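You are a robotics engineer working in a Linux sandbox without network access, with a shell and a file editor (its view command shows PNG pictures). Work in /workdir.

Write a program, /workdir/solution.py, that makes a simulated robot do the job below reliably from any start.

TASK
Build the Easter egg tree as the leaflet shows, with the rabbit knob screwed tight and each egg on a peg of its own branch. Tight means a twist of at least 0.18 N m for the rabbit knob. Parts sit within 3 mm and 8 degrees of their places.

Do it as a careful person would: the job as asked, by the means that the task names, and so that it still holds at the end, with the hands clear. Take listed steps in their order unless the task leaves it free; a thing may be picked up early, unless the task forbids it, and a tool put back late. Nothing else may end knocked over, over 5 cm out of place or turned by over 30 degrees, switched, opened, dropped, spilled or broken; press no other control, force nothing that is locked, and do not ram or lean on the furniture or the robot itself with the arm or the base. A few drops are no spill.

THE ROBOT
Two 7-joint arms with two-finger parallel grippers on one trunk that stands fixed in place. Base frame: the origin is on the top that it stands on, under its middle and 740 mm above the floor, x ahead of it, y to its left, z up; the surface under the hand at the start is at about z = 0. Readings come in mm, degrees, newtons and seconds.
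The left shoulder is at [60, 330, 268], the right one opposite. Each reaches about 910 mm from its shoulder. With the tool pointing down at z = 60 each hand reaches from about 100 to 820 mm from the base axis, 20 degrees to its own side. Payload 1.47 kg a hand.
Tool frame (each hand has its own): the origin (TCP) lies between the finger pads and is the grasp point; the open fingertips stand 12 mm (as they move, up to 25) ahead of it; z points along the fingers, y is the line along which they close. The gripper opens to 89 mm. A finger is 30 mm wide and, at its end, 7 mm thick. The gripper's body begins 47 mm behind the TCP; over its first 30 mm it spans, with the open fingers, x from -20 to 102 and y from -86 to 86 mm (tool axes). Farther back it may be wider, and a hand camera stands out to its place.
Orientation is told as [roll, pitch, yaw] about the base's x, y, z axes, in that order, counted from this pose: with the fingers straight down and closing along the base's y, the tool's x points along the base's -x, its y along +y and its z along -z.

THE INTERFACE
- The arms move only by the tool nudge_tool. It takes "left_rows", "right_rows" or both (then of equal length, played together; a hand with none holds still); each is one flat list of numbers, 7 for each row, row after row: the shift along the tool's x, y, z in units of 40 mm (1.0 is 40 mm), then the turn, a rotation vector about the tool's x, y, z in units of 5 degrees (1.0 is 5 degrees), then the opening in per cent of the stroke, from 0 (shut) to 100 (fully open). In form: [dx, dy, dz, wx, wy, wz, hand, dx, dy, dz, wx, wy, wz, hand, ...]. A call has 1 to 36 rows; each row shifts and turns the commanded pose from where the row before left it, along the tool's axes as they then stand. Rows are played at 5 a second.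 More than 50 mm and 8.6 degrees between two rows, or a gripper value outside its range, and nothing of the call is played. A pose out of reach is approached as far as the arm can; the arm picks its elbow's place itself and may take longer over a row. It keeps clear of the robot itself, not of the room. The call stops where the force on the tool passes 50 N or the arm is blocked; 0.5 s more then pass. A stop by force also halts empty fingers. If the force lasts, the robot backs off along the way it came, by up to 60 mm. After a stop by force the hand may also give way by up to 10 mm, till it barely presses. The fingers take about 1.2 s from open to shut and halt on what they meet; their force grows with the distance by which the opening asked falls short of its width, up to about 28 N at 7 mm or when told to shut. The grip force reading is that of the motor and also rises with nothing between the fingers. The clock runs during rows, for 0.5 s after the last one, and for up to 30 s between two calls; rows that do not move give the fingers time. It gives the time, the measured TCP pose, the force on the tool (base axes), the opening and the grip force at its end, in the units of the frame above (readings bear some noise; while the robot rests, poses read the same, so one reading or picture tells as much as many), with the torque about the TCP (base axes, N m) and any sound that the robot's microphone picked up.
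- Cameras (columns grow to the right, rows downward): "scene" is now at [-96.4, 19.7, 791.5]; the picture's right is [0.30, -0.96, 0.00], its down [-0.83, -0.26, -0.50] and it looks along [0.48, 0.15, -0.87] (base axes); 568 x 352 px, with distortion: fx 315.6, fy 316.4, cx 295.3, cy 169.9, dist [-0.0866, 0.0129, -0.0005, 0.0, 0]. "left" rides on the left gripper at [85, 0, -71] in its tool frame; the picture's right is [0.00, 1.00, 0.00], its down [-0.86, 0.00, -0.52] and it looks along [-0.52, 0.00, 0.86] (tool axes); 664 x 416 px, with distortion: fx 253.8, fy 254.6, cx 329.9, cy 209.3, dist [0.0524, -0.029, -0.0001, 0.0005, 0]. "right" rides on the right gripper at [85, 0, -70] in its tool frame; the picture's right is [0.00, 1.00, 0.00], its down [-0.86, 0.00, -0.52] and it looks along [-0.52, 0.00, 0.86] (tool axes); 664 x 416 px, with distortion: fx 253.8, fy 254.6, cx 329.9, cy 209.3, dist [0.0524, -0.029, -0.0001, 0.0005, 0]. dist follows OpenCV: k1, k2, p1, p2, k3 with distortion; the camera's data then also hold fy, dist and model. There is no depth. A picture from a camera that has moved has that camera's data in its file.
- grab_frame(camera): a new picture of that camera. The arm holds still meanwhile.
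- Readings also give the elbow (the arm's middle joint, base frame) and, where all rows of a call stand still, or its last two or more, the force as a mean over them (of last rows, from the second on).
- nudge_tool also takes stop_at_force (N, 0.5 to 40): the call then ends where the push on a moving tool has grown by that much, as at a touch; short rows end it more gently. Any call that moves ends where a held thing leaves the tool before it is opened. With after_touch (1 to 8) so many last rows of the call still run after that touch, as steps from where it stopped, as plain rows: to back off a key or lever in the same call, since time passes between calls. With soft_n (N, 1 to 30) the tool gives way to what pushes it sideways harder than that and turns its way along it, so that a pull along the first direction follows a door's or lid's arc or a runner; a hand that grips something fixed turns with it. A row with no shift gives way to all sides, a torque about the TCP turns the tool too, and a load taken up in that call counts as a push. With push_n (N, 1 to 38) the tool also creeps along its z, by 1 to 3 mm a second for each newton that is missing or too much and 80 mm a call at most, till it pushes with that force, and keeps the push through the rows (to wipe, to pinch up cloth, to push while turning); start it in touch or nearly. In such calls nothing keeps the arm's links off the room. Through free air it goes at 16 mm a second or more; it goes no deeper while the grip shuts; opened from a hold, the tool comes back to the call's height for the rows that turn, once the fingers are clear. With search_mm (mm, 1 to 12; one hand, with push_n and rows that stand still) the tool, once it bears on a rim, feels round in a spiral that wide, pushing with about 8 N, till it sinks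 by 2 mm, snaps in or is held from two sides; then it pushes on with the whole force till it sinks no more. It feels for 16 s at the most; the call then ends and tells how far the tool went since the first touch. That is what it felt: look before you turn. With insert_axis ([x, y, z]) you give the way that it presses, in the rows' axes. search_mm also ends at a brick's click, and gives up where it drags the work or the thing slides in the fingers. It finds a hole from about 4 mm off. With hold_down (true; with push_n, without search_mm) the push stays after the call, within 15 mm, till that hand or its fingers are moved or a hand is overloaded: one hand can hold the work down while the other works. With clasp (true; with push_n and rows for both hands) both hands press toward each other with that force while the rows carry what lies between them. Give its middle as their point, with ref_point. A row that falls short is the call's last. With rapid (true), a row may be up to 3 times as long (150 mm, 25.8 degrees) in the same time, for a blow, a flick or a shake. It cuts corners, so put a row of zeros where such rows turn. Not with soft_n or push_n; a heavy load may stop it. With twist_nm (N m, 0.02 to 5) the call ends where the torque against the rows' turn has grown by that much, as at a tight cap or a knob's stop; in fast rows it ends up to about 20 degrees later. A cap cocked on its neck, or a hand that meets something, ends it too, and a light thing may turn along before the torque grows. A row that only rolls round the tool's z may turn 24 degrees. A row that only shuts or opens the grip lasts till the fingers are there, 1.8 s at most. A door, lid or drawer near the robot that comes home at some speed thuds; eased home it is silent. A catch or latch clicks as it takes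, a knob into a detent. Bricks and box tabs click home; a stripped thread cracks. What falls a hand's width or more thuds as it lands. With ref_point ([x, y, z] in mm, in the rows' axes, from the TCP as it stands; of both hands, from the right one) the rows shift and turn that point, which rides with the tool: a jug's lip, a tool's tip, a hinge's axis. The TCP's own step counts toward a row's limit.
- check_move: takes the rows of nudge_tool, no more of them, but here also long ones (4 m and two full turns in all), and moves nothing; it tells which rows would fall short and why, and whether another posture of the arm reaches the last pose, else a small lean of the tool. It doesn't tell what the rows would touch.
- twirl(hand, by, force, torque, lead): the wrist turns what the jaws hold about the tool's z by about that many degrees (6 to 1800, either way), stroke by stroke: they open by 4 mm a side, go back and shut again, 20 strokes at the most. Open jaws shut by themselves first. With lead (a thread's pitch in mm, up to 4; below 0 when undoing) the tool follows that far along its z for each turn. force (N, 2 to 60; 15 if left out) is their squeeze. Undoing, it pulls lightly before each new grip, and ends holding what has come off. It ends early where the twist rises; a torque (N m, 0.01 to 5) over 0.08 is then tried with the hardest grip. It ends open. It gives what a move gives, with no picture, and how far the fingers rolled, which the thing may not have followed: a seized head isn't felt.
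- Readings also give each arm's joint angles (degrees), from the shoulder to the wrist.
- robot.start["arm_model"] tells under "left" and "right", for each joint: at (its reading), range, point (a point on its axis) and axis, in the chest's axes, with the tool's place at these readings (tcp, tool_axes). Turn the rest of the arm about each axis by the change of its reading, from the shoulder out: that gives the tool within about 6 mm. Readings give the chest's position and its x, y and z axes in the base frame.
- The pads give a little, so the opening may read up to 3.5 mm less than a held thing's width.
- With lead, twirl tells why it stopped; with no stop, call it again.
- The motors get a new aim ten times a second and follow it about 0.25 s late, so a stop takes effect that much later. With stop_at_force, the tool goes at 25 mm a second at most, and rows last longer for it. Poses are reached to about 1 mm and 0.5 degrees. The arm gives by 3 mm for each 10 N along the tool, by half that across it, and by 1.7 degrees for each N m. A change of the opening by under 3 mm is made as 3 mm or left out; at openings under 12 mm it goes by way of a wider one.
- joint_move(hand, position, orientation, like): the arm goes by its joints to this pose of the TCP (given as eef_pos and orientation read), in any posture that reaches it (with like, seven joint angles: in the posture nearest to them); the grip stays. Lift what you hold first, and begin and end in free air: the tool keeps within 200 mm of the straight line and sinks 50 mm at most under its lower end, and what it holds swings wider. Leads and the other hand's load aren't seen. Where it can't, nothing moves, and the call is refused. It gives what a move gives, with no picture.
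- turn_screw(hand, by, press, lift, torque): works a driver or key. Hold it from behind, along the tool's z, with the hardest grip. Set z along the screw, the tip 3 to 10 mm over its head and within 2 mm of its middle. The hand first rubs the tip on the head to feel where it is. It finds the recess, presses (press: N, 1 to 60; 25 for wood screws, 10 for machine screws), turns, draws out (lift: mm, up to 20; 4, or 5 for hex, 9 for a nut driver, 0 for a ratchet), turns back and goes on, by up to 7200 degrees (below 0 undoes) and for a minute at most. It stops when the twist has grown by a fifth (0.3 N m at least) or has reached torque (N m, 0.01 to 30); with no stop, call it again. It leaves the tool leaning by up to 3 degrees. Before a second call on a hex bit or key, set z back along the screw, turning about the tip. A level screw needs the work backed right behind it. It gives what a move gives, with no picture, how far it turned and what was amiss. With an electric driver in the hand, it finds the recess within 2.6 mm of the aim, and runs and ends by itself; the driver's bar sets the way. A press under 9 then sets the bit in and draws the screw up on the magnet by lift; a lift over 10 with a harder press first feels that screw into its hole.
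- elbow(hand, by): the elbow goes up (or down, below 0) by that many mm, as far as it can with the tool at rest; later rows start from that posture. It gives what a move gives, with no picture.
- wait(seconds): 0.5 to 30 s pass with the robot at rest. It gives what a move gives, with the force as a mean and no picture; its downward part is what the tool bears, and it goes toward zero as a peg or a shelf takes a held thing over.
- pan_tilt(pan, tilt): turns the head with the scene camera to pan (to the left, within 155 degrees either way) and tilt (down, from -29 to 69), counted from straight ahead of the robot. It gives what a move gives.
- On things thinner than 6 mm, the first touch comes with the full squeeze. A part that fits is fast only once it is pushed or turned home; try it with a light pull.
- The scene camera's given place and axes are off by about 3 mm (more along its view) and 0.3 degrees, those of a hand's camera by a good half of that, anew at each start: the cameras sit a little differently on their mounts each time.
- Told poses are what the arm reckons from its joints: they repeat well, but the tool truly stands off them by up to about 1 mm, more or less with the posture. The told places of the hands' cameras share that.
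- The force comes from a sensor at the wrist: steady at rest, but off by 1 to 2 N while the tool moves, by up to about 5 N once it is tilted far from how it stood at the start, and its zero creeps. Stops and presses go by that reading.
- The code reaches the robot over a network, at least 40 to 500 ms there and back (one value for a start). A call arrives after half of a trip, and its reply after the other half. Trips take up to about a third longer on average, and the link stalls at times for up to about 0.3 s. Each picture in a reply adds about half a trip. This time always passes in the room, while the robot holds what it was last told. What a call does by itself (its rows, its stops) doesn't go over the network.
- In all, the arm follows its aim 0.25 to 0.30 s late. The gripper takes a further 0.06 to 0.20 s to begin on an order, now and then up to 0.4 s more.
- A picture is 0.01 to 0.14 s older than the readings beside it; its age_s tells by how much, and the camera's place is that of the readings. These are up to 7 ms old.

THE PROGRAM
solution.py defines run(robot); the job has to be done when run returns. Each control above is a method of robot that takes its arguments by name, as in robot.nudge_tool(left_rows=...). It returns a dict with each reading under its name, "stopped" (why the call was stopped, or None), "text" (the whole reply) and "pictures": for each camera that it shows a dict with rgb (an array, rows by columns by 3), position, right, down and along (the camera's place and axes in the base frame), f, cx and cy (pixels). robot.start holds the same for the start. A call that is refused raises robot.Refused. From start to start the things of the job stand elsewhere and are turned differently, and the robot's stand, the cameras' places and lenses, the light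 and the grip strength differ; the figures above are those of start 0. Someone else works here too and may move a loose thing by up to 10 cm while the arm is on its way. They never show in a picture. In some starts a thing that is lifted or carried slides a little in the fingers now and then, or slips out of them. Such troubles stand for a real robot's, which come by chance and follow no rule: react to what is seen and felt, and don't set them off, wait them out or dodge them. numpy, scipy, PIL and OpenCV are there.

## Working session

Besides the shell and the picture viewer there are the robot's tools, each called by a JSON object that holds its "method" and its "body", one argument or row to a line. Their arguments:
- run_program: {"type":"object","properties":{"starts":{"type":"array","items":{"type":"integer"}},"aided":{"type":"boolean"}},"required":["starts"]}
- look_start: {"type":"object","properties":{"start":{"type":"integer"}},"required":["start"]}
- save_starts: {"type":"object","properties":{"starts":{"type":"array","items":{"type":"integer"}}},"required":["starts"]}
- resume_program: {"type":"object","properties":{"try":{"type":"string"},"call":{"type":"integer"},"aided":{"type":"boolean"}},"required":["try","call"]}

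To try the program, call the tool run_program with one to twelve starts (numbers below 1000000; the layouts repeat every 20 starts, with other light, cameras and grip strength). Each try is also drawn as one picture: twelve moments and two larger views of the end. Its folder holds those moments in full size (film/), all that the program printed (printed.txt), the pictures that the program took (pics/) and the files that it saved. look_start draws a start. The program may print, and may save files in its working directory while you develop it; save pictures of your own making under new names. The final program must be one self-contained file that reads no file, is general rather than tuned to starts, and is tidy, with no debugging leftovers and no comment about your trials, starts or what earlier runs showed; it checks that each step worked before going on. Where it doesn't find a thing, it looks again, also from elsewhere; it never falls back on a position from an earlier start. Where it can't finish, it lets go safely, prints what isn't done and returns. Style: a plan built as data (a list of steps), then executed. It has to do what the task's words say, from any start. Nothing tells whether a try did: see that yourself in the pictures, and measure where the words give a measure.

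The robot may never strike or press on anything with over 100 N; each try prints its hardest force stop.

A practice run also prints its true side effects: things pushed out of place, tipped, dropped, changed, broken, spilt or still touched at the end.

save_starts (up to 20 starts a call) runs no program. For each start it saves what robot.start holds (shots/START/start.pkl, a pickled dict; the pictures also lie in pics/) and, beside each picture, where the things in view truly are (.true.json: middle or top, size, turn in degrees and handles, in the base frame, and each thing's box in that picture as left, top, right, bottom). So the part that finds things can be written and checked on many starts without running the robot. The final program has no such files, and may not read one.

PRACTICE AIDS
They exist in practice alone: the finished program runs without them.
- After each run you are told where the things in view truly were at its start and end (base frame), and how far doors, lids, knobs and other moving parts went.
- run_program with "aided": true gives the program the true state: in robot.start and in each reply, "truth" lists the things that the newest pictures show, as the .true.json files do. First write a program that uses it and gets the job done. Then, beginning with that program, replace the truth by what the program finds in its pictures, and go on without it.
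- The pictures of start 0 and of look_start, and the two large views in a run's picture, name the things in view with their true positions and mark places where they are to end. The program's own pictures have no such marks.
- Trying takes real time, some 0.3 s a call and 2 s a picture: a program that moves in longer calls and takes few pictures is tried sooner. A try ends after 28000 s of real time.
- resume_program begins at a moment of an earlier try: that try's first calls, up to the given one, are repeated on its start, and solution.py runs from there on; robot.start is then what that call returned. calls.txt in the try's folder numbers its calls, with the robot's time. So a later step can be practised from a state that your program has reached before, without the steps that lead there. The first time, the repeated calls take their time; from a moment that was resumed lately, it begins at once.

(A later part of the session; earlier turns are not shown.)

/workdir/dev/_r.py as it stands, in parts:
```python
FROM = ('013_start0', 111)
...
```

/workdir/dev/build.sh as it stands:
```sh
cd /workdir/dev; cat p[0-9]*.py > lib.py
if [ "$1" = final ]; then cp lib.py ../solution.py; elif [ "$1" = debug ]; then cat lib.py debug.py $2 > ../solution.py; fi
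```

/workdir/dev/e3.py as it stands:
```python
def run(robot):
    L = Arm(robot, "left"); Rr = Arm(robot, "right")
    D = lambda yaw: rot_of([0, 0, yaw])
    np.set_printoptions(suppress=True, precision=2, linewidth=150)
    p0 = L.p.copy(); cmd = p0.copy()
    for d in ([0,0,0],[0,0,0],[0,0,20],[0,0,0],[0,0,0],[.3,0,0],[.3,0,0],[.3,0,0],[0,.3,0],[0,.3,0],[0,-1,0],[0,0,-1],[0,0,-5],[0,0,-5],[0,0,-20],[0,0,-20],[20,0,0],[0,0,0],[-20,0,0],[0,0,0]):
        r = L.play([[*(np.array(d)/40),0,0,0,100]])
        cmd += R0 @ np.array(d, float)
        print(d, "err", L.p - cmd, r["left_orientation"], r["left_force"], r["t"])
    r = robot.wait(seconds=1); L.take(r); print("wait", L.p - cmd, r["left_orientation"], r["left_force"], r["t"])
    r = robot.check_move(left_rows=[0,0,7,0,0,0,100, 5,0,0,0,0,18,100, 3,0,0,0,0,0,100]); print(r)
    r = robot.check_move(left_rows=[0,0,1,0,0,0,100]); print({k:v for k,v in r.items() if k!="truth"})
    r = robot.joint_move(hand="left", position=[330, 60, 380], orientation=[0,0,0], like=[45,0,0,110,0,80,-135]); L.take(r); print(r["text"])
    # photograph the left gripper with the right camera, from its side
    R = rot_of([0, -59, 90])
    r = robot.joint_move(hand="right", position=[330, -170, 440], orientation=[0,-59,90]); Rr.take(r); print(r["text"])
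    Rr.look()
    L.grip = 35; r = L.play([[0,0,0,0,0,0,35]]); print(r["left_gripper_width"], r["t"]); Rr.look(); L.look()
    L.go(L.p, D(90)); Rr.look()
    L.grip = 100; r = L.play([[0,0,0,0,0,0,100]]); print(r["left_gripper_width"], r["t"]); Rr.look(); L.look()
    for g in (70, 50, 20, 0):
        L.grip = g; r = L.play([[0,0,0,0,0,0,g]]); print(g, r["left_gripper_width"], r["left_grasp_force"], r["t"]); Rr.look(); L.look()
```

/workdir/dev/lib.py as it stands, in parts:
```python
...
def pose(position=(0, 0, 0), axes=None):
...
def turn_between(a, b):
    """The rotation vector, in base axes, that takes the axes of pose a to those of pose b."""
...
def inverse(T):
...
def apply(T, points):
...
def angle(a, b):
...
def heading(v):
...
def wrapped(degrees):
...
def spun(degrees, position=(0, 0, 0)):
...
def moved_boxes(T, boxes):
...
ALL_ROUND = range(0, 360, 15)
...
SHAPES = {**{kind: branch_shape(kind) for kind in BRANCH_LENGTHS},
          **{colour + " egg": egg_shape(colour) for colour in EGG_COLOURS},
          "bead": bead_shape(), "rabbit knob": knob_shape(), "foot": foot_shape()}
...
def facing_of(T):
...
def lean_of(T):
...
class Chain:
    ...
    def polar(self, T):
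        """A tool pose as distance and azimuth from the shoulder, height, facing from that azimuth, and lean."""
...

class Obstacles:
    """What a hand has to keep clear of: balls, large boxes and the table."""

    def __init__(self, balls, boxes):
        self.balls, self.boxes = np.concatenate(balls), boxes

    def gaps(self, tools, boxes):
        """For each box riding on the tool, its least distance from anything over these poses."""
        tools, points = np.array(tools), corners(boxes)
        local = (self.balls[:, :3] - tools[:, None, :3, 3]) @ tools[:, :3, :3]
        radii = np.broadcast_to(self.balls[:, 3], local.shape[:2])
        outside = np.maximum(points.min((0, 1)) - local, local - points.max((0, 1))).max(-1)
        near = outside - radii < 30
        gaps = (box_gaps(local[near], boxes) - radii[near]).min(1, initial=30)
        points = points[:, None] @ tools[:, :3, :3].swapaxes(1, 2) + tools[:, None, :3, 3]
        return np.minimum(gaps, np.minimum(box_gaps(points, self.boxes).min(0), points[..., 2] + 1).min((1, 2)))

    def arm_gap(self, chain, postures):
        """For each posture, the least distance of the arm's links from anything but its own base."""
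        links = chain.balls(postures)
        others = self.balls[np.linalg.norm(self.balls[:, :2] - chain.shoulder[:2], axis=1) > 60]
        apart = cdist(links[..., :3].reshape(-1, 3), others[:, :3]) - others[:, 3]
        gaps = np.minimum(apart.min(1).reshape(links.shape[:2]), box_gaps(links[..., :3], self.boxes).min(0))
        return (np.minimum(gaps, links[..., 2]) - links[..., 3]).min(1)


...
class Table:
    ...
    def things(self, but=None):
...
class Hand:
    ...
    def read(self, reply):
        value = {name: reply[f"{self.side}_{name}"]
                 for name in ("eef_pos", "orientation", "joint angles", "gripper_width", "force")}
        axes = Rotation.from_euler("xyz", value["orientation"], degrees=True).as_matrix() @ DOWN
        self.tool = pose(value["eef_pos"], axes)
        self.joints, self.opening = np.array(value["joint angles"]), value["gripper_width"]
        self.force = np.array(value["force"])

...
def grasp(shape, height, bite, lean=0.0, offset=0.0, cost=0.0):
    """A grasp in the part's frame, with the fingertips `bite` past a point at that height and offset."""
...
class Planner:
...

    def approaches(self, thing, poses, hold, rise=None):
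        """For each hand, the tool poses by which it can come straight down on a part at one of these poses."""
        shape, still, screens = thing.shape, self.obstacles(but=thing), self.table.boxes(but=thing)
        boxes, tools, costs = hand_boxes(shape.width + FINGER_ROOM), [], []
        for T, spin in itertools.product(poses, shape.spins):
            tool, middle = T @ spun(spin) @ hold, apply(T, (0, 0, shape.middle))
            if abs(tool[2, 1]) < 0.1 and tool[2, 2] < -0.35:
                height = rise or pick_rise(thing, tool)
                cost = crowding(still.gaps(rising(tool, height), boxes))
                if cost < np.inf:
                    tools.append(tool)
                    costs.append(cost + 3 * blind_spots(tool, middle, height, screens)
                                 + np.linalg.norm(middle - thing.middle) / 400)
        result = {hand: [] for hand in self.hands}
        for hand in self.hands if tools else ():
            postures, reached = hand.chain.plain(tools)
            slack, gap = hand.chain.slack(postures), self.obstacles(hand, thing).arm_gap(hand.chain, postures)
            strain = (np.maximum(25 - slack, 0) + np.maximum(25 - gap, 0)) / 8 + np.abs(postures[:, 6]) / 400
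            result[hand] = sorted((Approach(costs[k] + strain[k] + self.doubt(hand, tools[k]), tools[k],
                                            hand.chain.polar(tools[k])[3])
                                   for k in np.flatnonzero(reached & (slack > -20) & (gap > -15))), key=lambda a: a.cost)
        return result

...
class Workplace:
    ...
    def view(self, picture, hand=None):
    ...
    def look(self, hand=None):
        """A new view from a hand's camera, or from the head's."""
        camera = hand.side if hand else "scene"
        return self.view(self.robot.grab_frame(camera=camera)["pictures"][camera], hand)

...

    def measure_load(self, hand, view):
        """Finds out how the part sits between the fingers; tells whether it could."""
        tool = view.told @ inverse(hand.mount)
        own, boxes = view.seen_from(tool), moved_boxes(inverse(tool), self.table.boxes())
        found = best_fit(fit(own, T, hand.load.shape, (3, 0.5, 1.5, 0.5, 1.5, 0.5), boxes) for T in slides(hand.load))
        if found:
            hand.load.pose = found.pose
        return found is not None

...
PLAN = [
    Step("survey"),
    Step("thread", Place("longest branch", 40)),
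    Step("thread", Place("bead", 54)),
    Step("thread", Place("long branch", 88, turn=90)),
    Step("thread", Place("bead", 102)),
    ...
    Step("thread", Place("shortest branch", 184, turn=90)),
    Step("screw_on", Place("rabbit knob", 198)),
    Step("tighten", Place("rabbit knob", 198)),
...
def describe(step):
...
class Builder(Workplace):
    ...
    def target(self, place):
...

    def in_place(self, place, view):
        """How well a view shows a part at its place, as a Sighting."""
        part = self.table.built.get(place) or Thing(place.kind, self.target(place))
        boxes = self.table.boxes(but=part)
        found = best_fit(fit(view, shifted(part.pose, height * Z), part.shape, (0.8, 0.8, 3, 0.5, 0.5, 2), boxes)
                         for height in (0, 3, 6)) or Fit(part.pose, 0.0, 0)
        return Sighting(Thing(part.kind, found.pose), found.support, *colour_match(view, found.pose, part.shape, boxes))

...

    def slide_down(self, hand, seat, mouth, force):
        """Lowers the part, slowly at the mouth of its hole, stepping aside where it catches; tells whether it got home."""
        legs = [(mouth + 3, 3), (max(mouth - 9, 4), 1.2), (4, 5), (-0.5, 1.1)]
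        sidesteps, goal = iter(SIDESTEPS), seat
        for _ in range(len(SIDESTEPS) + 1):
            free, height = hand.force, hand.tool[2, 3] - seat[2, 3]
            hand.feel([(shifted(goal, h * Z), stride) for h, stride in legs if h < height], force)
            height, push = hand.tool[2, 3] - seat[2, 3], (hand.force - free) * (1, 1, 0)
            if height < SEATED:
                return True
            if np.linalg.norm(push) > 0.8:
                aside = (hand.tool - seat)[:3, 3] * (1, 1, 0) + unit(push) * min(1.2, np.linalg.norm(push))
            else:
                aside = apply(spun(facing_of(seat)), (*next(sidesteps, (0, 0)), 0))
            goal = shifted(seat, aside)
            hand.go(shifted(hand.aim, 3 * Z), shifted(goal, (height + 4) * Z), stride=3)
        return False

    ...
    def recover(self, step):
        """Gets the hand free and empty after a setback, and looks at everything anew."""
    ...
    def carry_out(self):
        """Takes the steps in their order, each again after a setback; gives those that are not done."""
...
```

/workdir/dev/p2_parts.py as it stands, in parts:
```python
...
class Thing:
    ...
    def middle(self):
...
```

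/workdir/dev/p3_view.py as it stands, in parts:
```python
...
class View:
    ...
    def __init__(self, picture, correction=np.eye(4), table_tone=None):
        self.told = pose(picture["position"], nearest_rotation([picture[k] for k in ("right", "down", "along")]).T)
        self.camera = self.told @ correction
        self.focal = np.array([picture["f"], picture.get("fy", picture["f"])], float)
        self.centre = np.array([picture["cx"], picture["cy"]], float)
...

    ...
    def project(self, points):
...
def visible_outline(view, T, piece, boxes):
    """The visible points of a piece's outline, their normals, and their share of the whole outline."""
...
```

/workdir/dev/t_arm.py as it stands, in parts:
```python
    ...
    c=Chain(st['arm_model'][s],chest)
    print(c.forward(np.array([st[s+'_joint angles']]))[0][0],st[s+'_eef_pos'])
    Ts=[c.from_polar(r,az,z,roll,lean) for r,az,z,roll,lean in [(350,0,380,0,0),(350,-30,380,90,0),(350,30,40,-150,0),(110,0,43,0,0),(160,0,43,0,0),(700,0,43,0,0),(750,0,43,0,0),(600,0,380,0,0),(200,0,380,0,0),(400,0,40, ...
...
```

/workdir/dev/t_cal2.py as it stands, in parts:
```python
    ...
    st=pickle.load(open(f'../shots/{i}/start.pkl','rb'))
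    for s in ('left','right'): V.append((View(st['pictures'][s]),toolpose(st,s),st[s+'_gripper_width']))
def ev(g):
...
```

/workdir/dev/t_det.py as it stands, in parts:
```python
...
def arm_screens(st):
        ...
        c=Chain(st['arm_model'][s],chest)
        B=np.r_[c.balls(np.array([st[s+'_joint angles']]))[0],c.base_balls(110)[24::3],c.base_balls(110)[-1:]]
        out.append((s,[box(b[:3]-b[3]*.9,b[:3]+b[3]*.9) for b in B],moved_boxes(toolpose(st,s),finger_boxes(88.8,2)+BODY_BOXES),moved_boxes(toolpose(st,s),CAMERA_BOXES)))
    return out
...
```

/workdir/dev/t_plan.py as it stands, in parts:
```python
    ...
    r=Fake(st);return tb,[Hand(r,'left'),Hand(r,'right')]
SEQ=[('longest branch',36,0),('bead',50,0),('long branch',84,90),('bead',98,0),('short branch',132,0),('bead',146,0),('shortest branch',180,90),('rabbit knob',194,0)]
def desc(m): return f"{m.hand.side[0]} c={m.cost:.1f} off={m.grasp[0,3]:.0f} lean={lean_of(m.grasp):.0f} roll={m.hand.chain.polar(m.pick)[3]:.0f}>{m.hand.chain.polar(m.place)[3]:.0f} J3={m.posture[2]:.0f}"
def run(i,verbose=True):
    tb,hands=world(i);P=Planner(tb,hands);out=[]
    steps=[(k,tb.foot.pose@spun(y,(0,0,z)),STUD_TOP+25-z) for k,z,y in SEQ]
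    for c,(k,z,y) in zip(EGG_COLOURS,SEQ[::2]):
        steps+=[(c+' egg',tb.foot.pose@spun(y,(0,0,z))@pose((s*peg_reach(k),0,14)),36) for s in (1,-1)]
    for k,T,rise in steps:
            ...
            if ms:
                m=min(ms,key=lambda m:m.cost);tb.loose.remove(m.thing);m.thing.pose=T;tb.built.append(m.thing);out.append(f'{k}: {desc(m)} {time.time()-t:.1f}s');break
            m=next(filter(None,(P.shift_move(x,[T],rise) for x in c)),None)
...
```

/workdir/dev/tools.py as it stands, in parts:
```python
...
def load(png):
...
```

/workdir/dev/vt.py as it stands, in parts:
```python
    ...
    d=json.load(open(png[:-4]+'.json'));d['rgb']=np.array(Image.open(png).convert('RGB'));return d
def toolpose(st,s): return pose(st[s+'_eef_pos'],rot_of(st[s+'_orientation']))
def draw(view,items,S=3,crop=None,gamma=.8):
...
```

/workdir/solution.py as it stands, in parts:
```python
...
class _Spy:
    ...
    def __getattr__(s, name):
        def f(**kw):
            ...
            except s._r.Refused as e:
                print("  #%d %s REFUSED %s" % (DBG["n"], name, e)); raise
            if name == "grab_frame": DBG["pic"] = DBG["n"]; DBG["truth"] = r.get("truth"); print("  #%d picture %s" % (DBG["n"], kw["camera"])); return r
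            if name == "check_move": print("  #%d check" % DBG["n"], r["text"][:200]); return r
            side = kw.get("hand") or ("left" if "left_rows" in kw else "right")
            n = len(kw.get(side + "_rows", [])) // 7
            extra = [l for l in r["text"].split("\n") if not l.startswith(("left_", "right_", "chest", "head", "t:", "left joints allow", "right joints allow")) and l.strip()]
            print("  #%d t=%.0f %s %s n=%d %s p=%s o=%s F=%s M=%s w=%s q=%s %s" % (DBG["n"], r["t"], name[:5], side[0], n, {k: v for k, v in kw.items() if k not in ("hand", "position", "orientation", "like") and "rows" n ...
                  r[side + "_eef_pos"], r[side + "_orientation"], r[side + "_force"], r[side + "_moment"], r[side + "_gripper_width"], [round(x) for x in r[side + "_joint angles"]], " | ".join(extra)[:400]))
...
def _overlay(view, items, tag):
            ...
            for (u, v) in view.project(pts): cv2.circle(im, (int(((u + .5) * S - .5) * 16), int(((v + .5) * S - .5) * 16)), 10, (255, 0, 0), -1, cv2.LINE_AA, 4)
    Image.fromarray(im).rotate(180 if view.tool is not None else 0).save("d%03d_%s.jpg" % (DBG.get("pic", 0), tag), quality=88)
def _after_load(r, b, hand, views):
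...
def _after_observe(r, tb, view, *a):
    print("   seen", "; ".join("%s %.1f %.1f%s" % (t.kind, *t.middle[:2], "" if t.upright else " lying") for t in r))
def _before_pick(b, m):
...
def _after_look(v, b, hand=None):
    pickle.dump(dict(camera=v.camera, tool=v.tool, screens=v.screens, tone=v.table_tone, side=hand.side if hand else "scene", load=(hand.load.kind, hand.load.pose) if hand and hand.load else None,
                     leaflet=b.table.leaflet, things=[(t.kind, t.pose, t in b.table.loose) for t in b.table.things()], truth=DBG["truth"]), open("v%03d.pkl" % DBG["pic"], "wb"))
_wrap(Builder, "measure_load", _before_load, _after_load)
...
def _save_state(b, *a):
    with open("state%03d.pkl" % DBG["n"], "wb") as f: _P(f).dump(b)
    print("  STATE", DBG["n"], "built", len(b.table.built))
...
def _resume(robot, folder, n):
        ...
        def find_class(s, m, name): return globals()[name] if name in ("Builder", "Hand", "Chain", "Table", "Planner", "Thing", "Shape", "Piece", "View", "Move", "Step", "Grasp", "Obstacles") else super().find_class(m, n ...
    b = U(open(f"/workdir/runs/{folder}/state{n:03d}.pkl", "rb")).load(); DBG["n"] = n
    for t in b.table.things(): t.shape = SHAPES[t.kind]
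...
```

```bash
cd /workdir/dev; cat > debug.py <<'E'


# ================= DEBUG LAYER (development only)
import time, pickle
from PIL import Image
np.set_printoptions(suppress=True, precision=2, linewidth=200)
DBG = {"n": 0, "last": None, "truth": [], "t": 0, "fit": None}
def _show(T): return np.r_[T[:3, 3], Rotation.from_matrix(T[:3, :3]).as_euler("xyz", degrees=True)]
class _Spy:
    def __init__(s, robot): s._r = robot; s.start = robot.start; s.Refused = robot.Refused
    def __getattr__(s, name):
        def f(**kw):
            DBG["n"] += 1
            try: r = getattr(s._r, name)(**kw)
            except s._r.Refused as e:
                print("  #%d %s REFUSED %s" % (DBG["n"], name, e)); raise
            DBG["t"] = r.get("t", DBG["t"])
            if name == "grab_frame": DBG["pic"] = DBG["n"]; DBG["truth"] = r.get("truth") or []; print("  #%d picture %s" % (DBG["n"], kw["camera"])); return r
            if name == "check_move": print("  #%d check" % DBG["n"], r["text"][:200]); return r
            side = kw.get("hand") or ("left" if "left_rows" in kw else "right")
            n = len(kw.get(side + "_rows", [])) // 7
            extra = [l for l in r["text"].split("\n") if not l.startswith(("left_", "right_", "chest", "head", "t:", "left joints allow", "right joints allow")) and l.strip()]
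            extra = " | ".join(extra).replace("the force on the tool changed by as much as was asked; the commanded pose now lies on the row's line, as far along as the tool got", "TOUCH")
            print("  #%d t=%.0f %s %s n=%d %s p=%s o=%s F=%s M=%s w=%s q=%s %s" % (DBG["n"], r["t"], name[:5], side[0], n, {k: v for k, v in kw.items() if k not in ("hand", "position", "orientation", "like") and "rows" not in k} or "",
                  r[side + "_eef_pos"], r[side + "_orientation"], r[side + "_force"], r[side + "_moment"], r[side + "_gripper_width"], [round(x) for x in r[side + "_joint angles"]], extra[:400]))
            if extra and "TOUCH" not in extra: print("* #%d %s" % (DBG["n"], extra[:260]))
            return r
        return f
def _wrap(cls, name, before=None, after=None):
    f = getattr(cls, name)
    def g(*a, **k):
        if before: before(*a, **k)
        r = f(*a, **k)
        if after: after(r, *a, **k)
        return r
    setattr(cls, name, g)
def _overlay(view, items, tag):
    S = 2
    im = cv2.resize((255 * (view.rgb / 255) ** .8).astype(np.uint8), None, fx=S, fy=S, interpolation=cv2.INTER_CUBIC)
    for T, shape, boxes in items:
        for p in shape.pieces:
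            if not p.sharp: continue
            pts, n, sh = visible_outline(view, T, p, [*boxes, *([] if shape.spins is ALL_ROUND else [(m, h - .8) for m, h in moved_boxes(T, shape.boxes)])])
            for (u, v) in view.project(pts): cv2.circle(im, (int(((u + .5) * S - .5) * 16), int(((v + .5) * S - .5) * 16)), 10, (255, 0, 0), -1, cv2.LINE_AA, 4)
    Image.fromarray(im).rotate(180 if view.focal[0] < 290 else 0).save("d%03d_%s.jpg" % (DBG.get("pic", 0), tag), quality=85)
def _near(kind, p):
    c = [t for t in DBG["truth"] if kind.split()[0] + " " in t["name"] + " " and kind.split()[-1] in t["name"]]
    return min(c, key=lambda t: np.linalg.norm(t["centre"] - p)) if c else None
def _fitnote(): return "none" if DBG["fit"] is None else "s=%.2f n=%d k=%d" % (DBG["fit"].support, DBG["fit"].count, DBG["k"])
_best_fit = best_fit
def best_fit(fits):
    DBG["k"] = 0
    def counted():
        for f in fits: DBG["k"] += 1; yield f
    DBG["fit"] = _best_fit(counted()); return DBG["fit"]
def _before_load(b, hand, view): DBG["load0"] = hand.load.pose.copy()
def _after_load(r, b, hand, view):
    tool = view.told @ inverse(hand.mount); T = tool @ hand.load.pose
    c = apply(T, (0, 0, hand.load.shape.height / 2)); t = _near(hand.load.kind, c)
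    d = np.r_[hand.load.pose[:3, 3] - DBG["load0"][:3, 3], turn_between(DBG["load0"], hand.load.pose)]
    print(" L #%d load" % DBG["n"], _fitnote(), "moved", d.round(1), "err", None if t is None else ((c - t["centre"]) @ spun(facing_of(tool))[:3, :3]).round(1), None if t is None else "tilt %s vs %.1f" % (t["tilt"], angle(T[:3, 2], Z)))
    _overlay(view, [(T, hand.load.shape, b.table.boxes())], "load")
def _after_refine(r, b, thing, view, *a, **k):
    t = _near(thing.kind, thing.middle)
    print(" R #%d" % DBG["n"], thing.kind, _fitnote(), *([] if r is None else ["moved", (r[:2, 3] - thing.pose[:2, 3]).round(1), round(wrapped(heading(r[:3, 0]) - heading(thing.pose[:3, 0])), 1)]),
          *([] if r is None or t is None else ["err", (r[:2, 3] - t["centre"][:2]).round(1), round((heading(r[:3, 0]) - t["yaw"] + 90) % 180 - 90, 1)]))
    _overlay(view, [(DBG["fit"].pose if DBG["fit"] else thing.pose, thing.shape, b.table.boxes(but=thing) + [x for h in b.hands if h.load for x in moved_boxes(h.tool, h.load.boxes)])], thing.kind.split()[0])
def _after_in_place(r, b, place, view):
    print(" C #%d" % DBG["n"], place.kind, _fitnote(), "colour %.2f contrast %.2f share %.2f dz %.1f" % (r.colour, r.contrast, r.share, r.thing.pose[2, 3] - b.target(place)[2, 3]))
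    if view.focal[0] < 290: _overlay(view, [(r.thing.pose, r.thing.shape, b.table.boxes(but=b.table.built.get(place)))], "in")
def _after_observe(r, tb, view, *a):
    print("   seen", "; ".join("%s %.1f %.1f%s" % (t.kind, *t.middle[:2], "" if t.upright else " lying") for t in r))
def _before_approach(b, m):
    print(" PICK #%d t=%.0f" % (DBG["n"], DBG["t"]), m.thing.kind, m.thing.middle.round(), f"{m.hand.side} c={m.cost:.1f} off={m.grasp[0,3]:.0f} lean={lean_of(m.grasp):.0f} roll={m.hand.chain.polar(m.pick)[3]:.0f}>{m.hand.chain.polar(m.place)[3]:.0f} J3={m.posture[2]:.0f} to", m.place[:3, 3].round())
def _after_look(v, b, hand=None):
    if b.table: pickle.dump(dict(camera=v.camera, tool=v.told @ inverse(hand.mount) if hand else None, screens=v.screens, tone=v.table_tone, side=hand.side if hand else "scene", load=(hand.load.kind, hand.load.pose) if hand and hand.load else None,
                     leaflet=b.table.leaflet, things=[(t.kind, t.pose, t in b.table.loose) for t in b.table.things()], truth=DBG["truth"]), open("v%03d.pkl" % DBG["pic"], "wb"))
def _before_slide(b, hand, seat, *a): DBG["seat"] = seat; DBG["stops"] = []
def _after_slide(r, b, hand, seat, *a): print(" D #%d" % DBG["n"], r, *DBG["stops"]); DBG["seat"] = None
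def _before_feel(h, *a): DBG["f0"] = h.force
def _after_feel(r, h, *a):
    if DBG.get("seat") is not None:
        R = spun(facing_of(h.tool))[:3, :3]; DBG["stops"].append("%s%s" % (((h.tool - DBG["seat"])[:3, 3] @ R).round(1), ((h.force - DBG["f0"]) @ R).round(1) if r else "free"))
def _after_play(r, h, *a, **k): print("      lag", h.tool[:3, 3] - h.aim[:3, 3], turn_between(h.aim, h.tool))
_wrap(Workplace, "measure_load", _before_load, _after_load)
_wrap(Workplace, "refined", None, _after_refine)
_wrap(Builder, "in_place", None, _after_in_place)
_wrap(Builder, "slide_down", _before_slide, _after_slide)
_wrap(Hand, "feel", _before_feel, _after_feel)
_wrap(Table, "observe", None, _after_observe)
_wrap(Workplace, "approach", _before_approach)
_wrap(Hand, "play", None, _after_play)
_wrap(Workplace, "look", None, _after_look)
class _P(pickle.Pickler):
    def persistent_id(s, o): return "robot" if isinstance(o, _Spy) else None
def _saver(name):
    def save(b, *a):
        with open("state%03d.pkl" % DBG["n"], "wb") as f: _P(f).dump((b, name))
        print(" STATE", DBG["n"], name)
    return save
for _name in ("thread", "peg", "screw_on", "tighten", "inspect", "recover"): _wrap(Builder, _name, _saver(_name))
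def _resume(robot, folder, n):
    class U(pickle.Unpickler):
        def persistent_load(s, k): return robot
        def find_class(s, m, name): return globals()[name] if name in ("Builder", "Hand", "Chain", "Table", "Planner", "Thing", "Shape", "Piece", "View", "Move", "Step", "Place", "Grasp", "Obstacles") else super().find_class(m, name)
    b, name = U(open(f"/workdir/runs/{folder}/state{n:03d}.pkl", "rb")).load(); DBG["n"] = n
    for t in [*b.table.things(), *(h.load for h in b.hands if h.load)]: t.shape = SHAPES[t.kind]
    b.plan = PLAN
    if name == "recover": b.recover(next(s for s in b.plan if s not in b.done))
    return b
_run = run
def run(robot):
    import contextlib, io, sys, types
    sys.modules.setdefault(__name__, types.ModuleType(__name__)).__dict__.update(globals())
    t0 = time.process_time()
    with open("log.txt", "w", buffering=1) as f:
        try:
            with contextlib.redirect_stdout(f): _run(_Spy(robot))
        finally:
            lines = open("log.txt").read().split("\n")
            print("\n".join(l[:200] for l in lines if l and not l.startswith((" ", "Done", "* "))))
            print(sum(l.startswith("Done") for l in lines), "steps done; t=%.0f cpu=%.0f" % (DBG["t"], time.process_time() - t0))
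E
cat > r.py <<'E'
def _run(robot):
    print("Not done:", [describe(s) for s in _resume(robot, FROM[0], FROM[1]).carry_out()])
E
cat > lg.sh <<'E'
grep -v "^  \|STATE" /workdir/runs/$1*/log.txt | cut -c1-${2:-230}
E
python3 - <<'E'
s=open('/workdir/dev/t_plan.py').read()
s=s.replace("SEQ=[('longest branch',36,0),('bead',50,0),('long branch',84,90),('bead',98,0),('short branch',132,0),('bead',146,0),('shortest branch',180,90),('rabbit knob',194,0)]","SEQ=[(s.place.kind,s.place.height,s.place.turn) for s in PLAN[1:9]]")
s=s.replace("STUD_TOP+25-z","STUD_TOP+22-z").replace("14)),36)","14)),33)").replace("tb.built.append(m.thing)","tb.built[len(tb.built)]=m.thing")
open('/workdir/dev/t_plan.py','w').write(s)
E
sh build.sh debug; time python3 t_plan.py 0 1
```

```text
start 0
longest branch: l c=6.8 off=76 lean=-0 roll=-6>-59 J3=0 0.2s
bead: l c=5.2 off=11 lean=41 roll=-18>-52 J3=-0 0.8s
long branch: l c=7.3 off=76 lean=-0 roll=-24>18 J3=0 0.2s
bead: l c=4.8 off=11 lean=41 roll=25>21 J3=0 0.4s
short branch: l c=7.9 off=42 lean=-0 roll=-7>-63 J3=0 0.2s
bead: l c=2.2 off=0 lean=-0 roll=-70>-68 J3=-0 0.1s
shortest branch: l c=5.2 off=0 lean=-0 roll=-35>22 J3=-0 0.1s
  SHIFT rabbit knob [225. 111.  16.] -> [208. 102.] r c=8.3 off=12 lean=35 roll=24>4 J3=41 7.9s
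rabbit knob: r c=2.5 off=0 lean=-0 roll=-56>-59 J3=-0 8.0s
pink egg: r c=2.5 off=3 lean=10 roll=-129>-127 J3=-0 1.4s
pink egg: l c=5.1 off=0 lean=-0 roll=73>80 J3=0 13.0s
blue egg: l c=2.9 off=3 lean=10 roll=5>3 J3=0 17.2s
blue egg: r c=3.3 off=3 lean=10 roll=-10>97 J3=0 0.2s
yellow egg: r c=0.7 off=0 lean=-0 roll=16>5 J3=0 0.2s
yellow egg: l c=1.3 off=0 lean=-0 roll=-48>-48 J3=0 0.2s
purple egg: l c=1.1 off=0 lean=-0 roll=-4>5 J3=0 0.2s
purple egg: r c=1.5 off=0 lean=-0 roll=-46>-48 J3=-0 0.1s
start 1
longest branch: r c=6.7 off=76 lean=-0 roll=-51>-18 J3=0 0.2s
bead: r c=4.9 off=11 lean=41 roll=-6>-6 J3=0 0.7s
long branch: r c=8.7 off=76 lean=-0 roll=-153>-100 J3=0 0.2s
bead: r c=5.0 off=11 lean=41 roll=-99>-109 J3=0 0.4s
short branch: r c=5.1 off=42 lean=-0 roll=-42>-19 J3=0 0.1s
bead: r c=4.5 off=11 lean=41 roll=-21>-20 J3=0 3.5s
shortest branch: l c=4.9 off=0 lean=-0 roll=14>-26 J3=0 0.1s
  SHIFT rabbit knob [ 305. -307.   16.] -> [180. -60.] l c=1.5 off=19 lean=90 roll=118>133 J3=0 13.2s
  SHIFT rabbit knob [180. -60.  16.] -> [194. -46.] l c=10.6 off=-20 lean=-65 roll=-46>-65 J3=0 15.9s
rabbit knob: l c=2.3 off=0 lean=-0 roll=-17>-26 J3=0 16.0s
pink egg: r c=3.3 off=-3 lean=-12 roll=129>134 J3=0 1.4s
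pink egg: r c=6.7 off=0 lean=-0 roll=131>136 J3=0 5.9s
  SHIFT blue egg [ 237. -578.   22.] -> [202.  18.] r c=4.2 off=-5 lean=-15 roll=-116>-113 J3=-28 34.6s
blue egg: r c=2.0 off=3 lean=10 roll=38>43 J3=0 48.4s
blue egg: r c=3.1 off=3 lean=10 roll=-64>-82 J3=0 0.2s
yellow egg: r c=1.2 off=0 lean=-0 roll=-19>12 J3=0 0.5s
yellow egg: l c=1.1 off=0 lean=-0 roll=78>41 J3=0 0.4s
purple egg: r c=1.1 off=0 lean=-0 roll=40>48 J3=0 0.2s
purple egg: r c=3.4 off=0 lean=-0 roll=53>61 J3=0 0.1s
real	2m5.570s
user	2m4.665s
sys	0m0.227s
```

{"method": "run_program", "body": {
  "starts": [1,2,3],
  "aided": true
}}

```text
start 1: the program ran to its end; ended at 502 s after 197 calls; force stops 0; side effects: none; picture: runs/015_start1/film.png
truly, at the start (base frame, mm): egg tree foot middle [399.0, -111.0, 105.0], turned 12.0 degrees; longest branch middle [401.0, 122.0, 13.0], turned -4.0 degrees; wooden bead middle [384.0, -339.0, 17.0], turned -132.0 degrees; pink peg egg middle [411.0, -430.0, 25.0], turned -127.0 degrees; pink peg egg middle [405.0, -527.0, 25.0], turned -154.0 degrees; long branch middle [252.0, 326.0, 13.0], turned -82.0 degrees; wooden bead middle [226.0, -419.0, 17.0], turned -95.0 degrees; blue peg egg middle [237.0, -578.0, 25.0], turned 40.0 degrees; blue peg egg middle [494.0, -235.0, 25.0], turned 113.0 degrees; short branch middle [410.0, 40.0, 13.0], turned -179.0 degrees; wooden bead middle [209.0, -86.0, 17.0], turned -98.0 degrees; yellow peg egg middle [240.0, -179.0, 25.0], turned -53.0 degrees; yellow peg egg middle [623.0, -438.0, 25.0], turned 75.0 degrees; shortest branch middle [413.0, 215.0, 13.0], turned -4.0 degrees; purple peg egg middle [487.0, -322.0, 25.0], turned 176.0 degrees; purple peg egg middle [295.0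, -480.0, 25.0], turned 5.0 degrees
truly, at the end (base frame, mm): egg tree foot middle [398.0, -113.0, 105.0], turned 12.0 degrees; longest branch middle [398.0, -112.0, 53.0], turned 12.0 degrees; wooden bead middle [399.0, -113.0, 119.0], turned -103.0 degrees; pink peg egg middle [411.0, -430.0, 25.0], turned -127.0 degrees; pink peg egg middle [405.0, -527.0, 25.0], turned -154.0 degrees; long branch middle [398.0, -113.0, 101.0], turned -78.0 degrees; wooden bead middle [398.0, -113.0, 167.0], turned -20.0 degrees; blue peg egg middle [237.0, -578.0, 25.0], turned 40.0 degrees; blue peg egg middle [494.0, -235.0, 25.0], turned 113.0 degrees; short branch middle [398.0, -112.0, 148.0], turned -168.0 degrees; wooden bead middle [397.0, -113.0, 71.0], turned -130.0 degrees; yellow peg egg middle [240.0, -179.0, 25.0], turned -53.0 degrees; yellow peg egg middle [623.0, -438.0, 25.0], turned 75.0 degrees; shortest branch middle [399.0, -113.0, 196.0], turned -77.0 degrees; purple peg egg middle [487.0, -322.0, 25.0], turned 176.0 degrees; purple peg egg middle [295.0, -480.0, 25.0], turned 5.0 degrees
Setback in step 'thread bead': the fingers did not close on the bead
Setback in step 'screw on rabbit knob': the left hand did not arrive: out of reach
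Setback in step 'screw on rabbit knob': the left hand did not arrive: out of reach
Setback in step 'screw on rabbit knob': the left hand did not arrive: out of reach
Setback in step 'screw on rabbit knob': the left hand did not arrive: out of reach
Setback in step 'screw on rabbit knob': no hand can take the rabbit knob to its place
Setback in step 'screw on rabbit knob': no hand can take the rabbit knob to its place
Setback in step 'screw on rabbit knob': no hand can take the rabbit knob to its place
Setback in step 'screw on rabbit knob': no hand can take the rabbit knob to its place
Setback in step 'screw on rabbit knob': no hand can take the rabbit knob to its place
Not done: screw on rabbit knob; tighten rabbit knob; peg pink egg; peg pink egg; peg blue egg; peg blue egg; peg yellow egg; peg yellow egg; peg purple egg; peg purple egg; inspect
8 steps done; t=501 cpu=86

start 2: the program ran to its end; ended at 332 s after 117 calls; force stops 0; side effects: none; picture: runs/015_start2/film.png
truly, at the start (base frame, mm): egg tree foot middle [329.0, 10.0, 105.0], turned -90.0 degrees; longest branch middle [280.0, 266.0, 13.0], turned -2.0 degrees; wooden bead middle [186.0, 76.0, 17.0], turned -134.0 degrees; pink peg egg middle [410.0, -136.0, 25.0], turned 0.0 degrees; pink peg egg middle [329.0, -325.0, 25.0], turned 124.0 degrees; long branch middle [436.0, 422.0, 13.0], turned -4.0 degrees; wooden bead middle [121.0, -211.0, 17.0], turned 147.0 degrees; blue peg egg middle [445.0, -309.0, 25.0], turned -88.0 degrees; blue peg egg middle [181.0, -316.0, 25.0], turned -95.0 degrees; short branch middle [312.0, 163.0, 13.0], turned 9.0 degrees; wooden bead middle [266.0, -393.0, 17.0], turned 71.0 degrees; yellow peg egg middle [521.0, -259.0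, 25.0], turned -37.0 degrees; yellow peg egg middle [220.0, -39.0, 25.0], turned 15.0 degrees; shortest branch middle [212.0, 419.0, 13.0], turned 95.0 degrees; purple peg egg middle [606.0, -315.0, 25.0], turned -154.0 degrees; purple peg egg middle [129.0, -93.0, 25.0], turned -162.0 degrees
truly, at the end (base frame, mm): egg tree foot middle [328.0, 9.0, 105.0], turned -90.0 degrees; longest branch middle [328.0, 9.0, 53.0], turned 90.0 degrees; wooden bead middle [328.0, 9.0, 71.0], turned -118.0 degrees; pink peg egg middle [410.0, -136.0, 25.0], turned 0.0 degrees; pink peg egg middle [329.0, -325.0, 25.0], turned 124.0 degrees; long branch middle [328.0, 10.0, 101.0], turned 0.0 degrees; wooden bead middle [121.0, -211.0, 17.0], turned 147.0 degrees; blue peg egg middle [445.0, -309.0, 25.0], turned -88.0 degrees; blue peg egg middle [181.0, -316.0, 25.0], turned -95.0 degrees; short branch middle [329.0, 9.0, 149.0], turned -90.0 degrees; wooden bead middle [328.0, 10.0, 119.0], turned 132.0 degrees; yellow peg egg middle [521.0, -259.0, 25.0], turned -37.0 degrees; yellow peg egg middle [220.0, -39.0, 25.0], turned 15.0 degrees; shortest branch middle [212.0, 419.0, 13.0], turned 95.0 degrees; purple peg egg middle [606.0, -315.0, 25.0], turned -154.0 degrees; purple peg egg middle [129.0, -93.0, 25.0], turned -162.0 degrees
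Setback in step 'thread bead': no hand can take the bead to its place
Setback in step 'thread bead': no hand can take the bead to its place
Setback in step 'thread bead': no hand can take the bead to its place
Setback in step 'thread bead': the bead is not where it was seen
Setback in step 'thread bead': no hand can take the bead to its place
Setback in step 'thread bead': no hand can take the bead to its place
Setback in step 'thread bead': no hand can take the bead to its place
Setback in step 'thread bead': no hand can take the bead to its place
Setback in step 'thread bead': no hand can take the bead to its place
Not done: thread bead; thread shortest branch; screw on rabbit knob; tighten rabbit knob; peg pink egg; peg pink egg; peg blue egg; peg blue egg; peg yellow egg; peg yellow egg; peg purple egg; peg pu
6 steps done; t=331 cpu=95

start 3: the program ran to its end; ended at 598 s after 197 calls; force stops 0; side effects: none; picture: runs/015_start3/film.png
truly, at the start (base frame, mm): egg tree foot middle [282.0, 106.0, 105.0], turned 94.0 degrees; longest branch middle [389.0, 312.0, 13.0], turned 0.0 degrees; wooden bead middle [315.0, -87.0, 17.0], turned -93.0 degrees; pink peg egg middle [220.0, -151.0, 25.0], turned -4.0 degrees; pink peg egg middle [434.0, -119.0, 25.0], turned -157.0 degrees; long branch middle [415.0, 502.0, 13.0], turned 161.0 degrees; wooden bead middle [448.0, -318.0, 17.0], turned 115.0 degrees; blue peg egg middle [115.0, -184.0, 25.0], turned 121.0 degrees; blue peg egg middle [414.0, 125.0, 25.0], turned 175.0 degrees; short branch middle [393.0, 253.0, 13.0], turned -8.0 degrees; wooden bead middle [359.0, -371.0, 17.0], turned 47.0 degrees; yellow peg egg middle [370.0, -273.0, 25.0], turned 175.0 degrees;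 yellow peg egg middle [493.0, -56.0, 25.0], turned 88.0 degrees; shortest branch middle [279.0, 387.0, 13.0], turned -23.0 degrees; purple peg egg middle [414.0, 37.0, 25.0], turned 126.0 degrees; purple peg egg middle [121.0, -101.0, 25.0], turned -152.0 degrees
truly, at the end (base frame, mm): egg tree foot middle [286.0, 109.0, 105.0], turned 81.0 degrees; longest branch middle [286.0, 109.0, 53.0], turned -100.0 degrees; wooden bead middle [286.0, 109.0, 71.0], turned -87.0 degrees; pink peg egg middle [220.0, -151.0, 25.0], turned -4.0 degrees; pink peg egg middle [434.0, -119.0, 25.0], turned -157.0 degrees; long branch middle [286.0, 109.0, 101.0], turned 170.0 degrees; wooden bead middle [286.0, 109.0, 167.0], turned -173.0 degrees; blue peg egg middle [115.0, -184.0, 25.0], turned 121.0 degrees; blue peg egg middle [414.0, 125.0, 25.0], turned 175.0 degrees; short branch middle [286.0, 109.0, 148.0], turned -100.0 degrees; wooden bead middle [286.0, 109.0, 119.0], turned 91.0 degrees; yellow peg egg middle [370.0, -273.0, 25.0], turned 175.0 degrees; yellow peg egg middle [493.0, -56.0, 25.0], turned 88.0 degrees; shortest branch middle [286.0, 109.0, 196.0], turned -10.0 degrees; purple peg egg middle [414.0, 37.0, 25.0], turned 126.0 degrees; purple peg egg middle [121.0, -101.0, 25.0], turned -152.0 degrees
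Setback in step 'thread bead': the bead is not where it was seen
Setback in step 'tighten rabbit knob': the left hand did not arrive: out of reach
Setback in step 'tighten rabbit knob': there is no clear way for the left hand
Setback in step 'tighten rabbit knob': there is no clear way for the left hand
Setback in step 'tighten rabbit knob': there is no clear way for the left hand
Setback in step 'tighten rabbit knob': there is no clear way for the left hand
Setback in step 'tighten rabbit knob': there is no clear way for the left hand
Setback in step 'tighten rabbit knob': there is no clear way for the left hand
Setback in step 'tighten rabbit knob': there is no clear way for the left hand
Setback in step 'tighten rabbit knob': there is no clear way for the left hand
While standing back: there is no clear way for the left hand
Not done: tighten rabbit knob; peg pink egg; peg pink egg; peg blue egg; peg blue egg; peg yellow egg; peg yellow egg; peg purple egg; peg purple egg; inspect
9 steps done; t=597 cpu=22
```

```bash
ls /workdir/runs
```

```text
003_start13
004_start0
005_start0
006_start0
007_start0
008_start0
009_start0
010_start0
011_start0
012_start0
013_start0
014_start0
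015_start1
015_start2
015_start3
```

```bash
cd /workdir/dev; sh lg.sh 015_start1 250; echo; sh lg.sh 015_start3 250 | tail -42
```

```text
Done: survey
 PICK #11 t=24 longest branch [400. 122.   7.] right c=6.7 off=76 lean=-0 roll=-51>-18 J3=0 to [474. -95.  67.]
 R #20 foot s=1.00 n=102 k=1 moved [-0.8  0.5] 0.0 err [0.  1.3] -0.2
 L #20 load s=0.84 n=159 k=1 moved [-0.8 -0.3 -0.2 -0.  -0.2 -0.1] err [ 0.4  0.6 -0.6] tilt 0 vs 0.1
 D #24 True [ 0.3  0.2 -0.3]free
 C #27 longest branch s=0.87 n=135 k=1 colour 0.75 contrast 0.75 share 0.96 dz -0.5
Done: thread longest branch
 PICK #27 t=64 bead [210. -86.  17.] right c=4.9 off=11 lean=41 roll=1>-6 J3=0 to [ 409. -105.   87.]
 R #37 foot s=0.92 n=157 k=1 moved [-0.  -0.3] -0.1 err [-0.  1.] -0.3
 L #37 load s=0.83 n=84 k=14 moved [ 0.7 -0.1 -1.7 -0.   0.2 -0. ] err [ 2.7  0.9 -0.2] tilt 0 vs 0.1
 D #41 True [-0.8 -0.2  0.9]free
 C #44 bead none colour 1.00 contrast 0.99 share 0.12 dz 0.0
Done: thread bead
 PICK #44 t=106 long branch [256. 325.   7.] right c=8.7 off=76 lean=-0 roll=-152>-101 J3=0 to [ 414. -184.  115.]
 R #54 foot s=1.00 n=98 k=1 moved [-1.  -2.9] 0.1 err [-0.1 -0.9] -0.2
 L #54 load s=0.93 n=139 k=1 moved [-0.2 -0.2 -0.1 -0.   0.  -0.2] err [ 0.5 -0.2 -0.4] tilt 0 vs 0.4
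 D #61 True [ -0.8   0.  104.3][-0.3 -0.4 -0.2] [  1.3   0.1 105.5][-2.   0.2  0.8] [ 0.5 -0.8 -0.2]free
 C #64 long branch s=0.92 n=132 k=1 colour 0.82 contrast 0.59 share 0.95 dz -0.3
Done: thread long branch
 PICK #64 t=154 bead [ 385. -338.   17.] right c=5.0 off=11 lean=41 roll=-87>-94 J3=0 to [ 403. -123.  135.]
 R #74 foot s=0.93 n=151 k=1 moved [-0.2  0.6] 0.1 err [-0.3 -0.3] -0.1
 L #74 load s=0.88 n=83 k=1 moved [-0.3 -0.1 -0.2  0.1 -1.7 -0.1] err [ 0.1 -0.7  0.2] tilt 0 vs 1.5
 D #78 True [ 1.5 -0.1  0.2]free
 C #81 bead s=0.98 n=54 k=1 colour 1.00 contrast 0.97 share 0.61 dz -1.5
Done: thread bead
 PICK #81 t=192 short branch [411.  40.   7.] right c=5.1 off=42 lean=-0 roll=-42>-19 J3=0 to [ 439. -104.  163.]
 R #91 foot s=0.96 n=92 k=1 moved [0.2 0.6] 0.1 err [-0.1  1.4] -0.0
 L #91 load s=0.87 n=174 k=1 moved [-1.  -0.1 -0.2 -0.  -0.   0. ] err [ 1.4  0.2 -0.1] tilt 0 vs 0.2
 D #94 True [0.3 0.4 0. ]free
 C #97 short branch s=0.83 n=150 k=1 colour 0.98 contrast 0.78 share 1.00 dz -0.9
Done: thread short branch
 PICK #97 t=227 bead [ 227. -417.   17.] right c=4.5 off=11 lean=41 roll=-16>-20 J3=0 to [ 408. -109.  183.]
Setback in step 'thread bead': the fingers did not close on the bead
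 C #108 bead none colour 0.00 contrast 0.00 share 0.00 dz 0.0
 PICK #112 t=258 bead [ 180. -482.   17.] right c=5.1 off=11 lean=41 roll=20>9 J3=0 to [ 406. -104.  183.]
 R #121 foot s=0.87 n=91 k=1 moved [ 0.1 -0.4] 0.1 err [-0.  1.] 0.1
 L #121 load s=0.80 n=83 k=245 moved [-0.4  0.1 -0.4 -0.   0.1  0. ] err [1.9 0.6 0. ] tilt 0 vs 0.1
 D #124 True [ 0.4 -0.3  0.7]free
 C #127 bead s=1.00 n=80 k=1 colour 1.00 contrast 0.98 share 0.85 dz -0.4
Done: thread bead
 PICK #127 t=300 shortest branch [413. 214.   7.] left c=4.9 off=0 lean=-0 roll=14>-25 J3=0 to [ 398. -112.  211.]
 R #138 foot s=0.97 n=72 k=2 moved [ 0.8 -3.5] 0.1 err [ 0.7 -2.5] 0.2
 L #138 load s=0.88 n=213 k=1 moved [-1.3 -0.  -0.2 -0.  -0.1  0.1] err [1.9 0.2 0.6] tilt 0 vs 0.4
 D #143 True [-1.3  0.2  9.4][-1.2  0.1  0.2] [-2.   0.5 -0.1]free
 C #146 shortest branch s=0.92 n=191 k=1 colour 0.98 contrast 0.62 share 1.00 dz 0.2
Done: thread shortest branch
 PICK #146 t=341 rabbit knob [ 306. -308.   16.] left c=1.5 off=19 lean=90 roll=122>133 J3=0 to [180. -60.  35.]
 L #156 load s=0.97 n=61 k=1 moved [-1.8 -0.1  0.5  0.   0.8  0. ] err None None
 PICK #160 t=384 rabbit knob [180. -60.  16.] left c=10.5 off=-20 lean=-65 roll=-45>-65 J3=0 to [194. -46.  27.]
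* #163 left hand out of reach, approached as far as the arm can: row 8 (row 8: the arm would meet the other arm; short by 4.0 mm and 0.0 degrees)
Setback in step 'screw on rabbit knob': the left hand did not arrive: out of reach
 C #164 rabbit knob none colour 0.00 contrast 0.00 share 0.00 dz 0.0
 PICK #168 t=405 rabbit knob [182. -65.  16.] left c=14.1 off=-20 lean=-65 roll=-47>-104 J3=0 to [394. 129.  27.]
* #170 left hand out of reach, approached as far as the arm can: row 8 (row 8: the arm would meet the other arm; short by 8.0 mm and 1.0 degrees)
Setback in step 'screw on rabbit knob': the left hand did not arrive: out of reach
 C #171 rabbit knob none colour 0.00 contrast 0.00 share 0.00 dz 0.0
 PICK #175 t=423 rabbit knob [182. -65.  16.] left c=17.2 off=-20 lean=-65 roll=-47>-97 J3=0 to [272.  50.  27.]
* #177 left hand out of reach, approached as far as the arm can: row 8 (row 8: the arm would meet the other arm; short by 8.0 mm and 1.0 degrees)
Setback in step 'screw on rabbit knob': the left hand did not arrive: out of reach
 C #178 rabbit knob none colour 0.00 contrast 0.00 share 0.00 dz 0.0
 PICK #182 t=441 rabbit knob [182. -65.  16.] left c=20.2 off=-20 lean=-65 roll=-46>-99 J3=0 to [199.  20.  27.]
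* #184 left hand out of reach, approached as far as the arm can: row 8 (row 8: the arm would meet the other arm; short by 8.0 mm and 1.0 degrees)
Setback in step 'screw on rabbit knob': the left hand did not arrive: out of reach
 C #185 rabbit knob none colour 0.00 contrast 0.00 share 0.00 dz 0.0
Setback in step 'screw on rabbit knob': no hand can take the rabbit knob to its place
Setback in step 'screw on rabbit knob': no hand can take the rabbit knob to its place
Setback in step 'screw on rabbit knob': no hand can take the rabbit knob to its place
Setback in step 'screw on rabbit knob': no hand can take the rabbit knob to its place
Setback in step 'screw on rabbit knob': no hand can take the rabbit knob to its place
Not done: screw on rabbit knob; tighten rabbit knob; peg pink egg; peg pink egg; peg blue egg; peg blue egg; peg yellow egg; peg yellow egg; peg purple egg; peg purple egg; inspect

 D #108 True [ 0.  -0.  56.5][-0.6 -0.2  0.9] [ 0.6  0.3 56.7][-0.4 -0.3  0.7] [-1.7  0.1 -0.4]free
 C #111 short branch s=0.82 n=146 k=1 colour 0.95 contrast 0.75 share 1.00 dz 0.5
Done: thread short branch
 PICK #111 t=278 bead [ 404. -389.   17.] right c=3.1 off=0 lean=-0 roll=10>16 J3=-0 to [284. 104. 183.]
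 R #122 foot s=0.92 n=142 k=1 moved [-1.1  2.4] -0.1 err [-0.7  0.4] -0.5
 L #122 load s=0.93 n=102 k=1 moved [ 0.2 -0.1 -0.   0.2 -0.1 -0. ] err [0.7 0.8 0.1] tilt 0 vs 0.4
 D #125 True [ 0.8 -0.7 -0.2]free
 C #128 bead s=0.78 n=63 k=3 colour 0.90 contrast 0.89 share 0.76 dz -1.8
Done: thread bead
 PICK #128 t=321 shortest branch [282. 389.   7.] left c=8.2 off=42 lean=-0 roll=-32>43 J3=0 to [325. 109. 211.]
 R #139 foot s=0.99 n=69 k=2 moved [3.3 0.6] -0.2 err [2.6 1. ] -0.7
 L #139 load s=0.87 n=136 k=1 moved [-1.8 -0.1  0.4  0.   0.5  0.1] err [ 1.1  1.3 -0.5] tilt 0 vs 0.7
 D #146 True [-1.  -0.8  7.9][ 0.5 -0.3  0.4] [ 1.5 -0.5 11.2][-0.2  0.4 -0.1] [-1.6 -0.6 -0.6]free
 C #149 shortest branch s=0.89 n=151 k=1 colour 0.98 contrast 0.60 share 1.00 dz 0.1
Done: thread shortest branch
 PICK #149 t=368 rabbit knob [ 467. -256.   16.] right c=5.2 off=-18 lean=-55 roll=12>95 J3=-0 to [ 510. -252.   30.]
 L #160 load s=0.76 n=54 k=245 moved [ -4.6  -0.2   2.4   0.  -11.5   0. ] err None None
 PICK #164 t=406 rabbit knob [ 505. -235.   14.] right c=2.8 off=0 lean=-0 roll=-57>-59 J3=-0 to [287. 107. 228.]
 R #174 foot s=0.99 n=67 k=2 moved [-2.8 -0.1] 0.2 err [-0.2  0.9] -0.5
 L #174 load s=0.60 n=63 k=245 moved [ 0.6 -0.1  0.4 -0.  -0.3 -0. ] err [ 0.5  0.9 -0.2] tilt 1 vs 1.1
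 D #181 True [ 0.2 -0.3  9.3][-1.  -0.1  0.1] [-0.4 -0.6  8.7][-0.1 -1.1  0. ] [-0.2 -1.5  5.5][ 0.3 -0.3  0.8]
* #182 fingers rolled: 720.0 | strokes: 6
 C #185 rabbit knob s=0.90 n=59 k=1 colour 0.99 contrast 0.92 share 1.00 dz 3.2
Done: screw on rabbit knob
 PICK #185 t=505 rabbit knob [284. 107. 212.] left c=0.2 off=0 lean=-0 roll=48>48 J3=0 to [284. 107. 228.]
 R #190 foot s=0.94 n=52 k=2 moved [ 3.5 -0.3] -0.6 err [3.4 1.6] -1.1
 C #190 rabbit knob s=0.89 n=47 k=2 colour 0.90 contrast 0.84 share 1.00 dz 4.8
* #193 fingers rolled: 1170.0 | strokes: 7
* #194 left hand out of reach, approached as far as the arm can: row 8 (row 8: joint 1, 7 at its end (1 is at the shoulder); short by 2.0 mm and 4.0 degrees)
 R #195 foot s=0.71 n=65 k=3 moved [-0.6  4.7] -12.1 err [0.8 2.3] -0.2
 C #195 rabbit knob s=0.84 n=45 k=1 colour 0.98 contrast 0.94 share 1.00 dz 0.4
Setback in step 'tighten rabbit knob': the left hand did not arrive: out of reach
Setback in step 'tighten rabbit knob': there is no clear way for the left hand
Setback in step 'tighten rabbit knob': there is no clear way for the left hand
Setback in step 'tighten rabbit knob': there is no clear way for the left hand
Setback in step 'tighten rabbit knob': there is no clear way for the left hand
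Setback in step 'tighten rabbit knob': there is no clear way for the left hand
Setback in step 'tighten rabbit knob': there is no clear way for the left hand
Setback in step 'tighten rabbit knob': there is no clear way for the left hand
Setback in step 'tighten rabbit knob': there is no clear way for the left hand
While standing back: there is no clear way for the left hand
Not done: tighten rabbit knob; peg pink egg; peg pink egg; peg blue egg; peg blue egg; peg yellow egg; peg yellow egg; peg purple egg; peg purple egg; inspect
```

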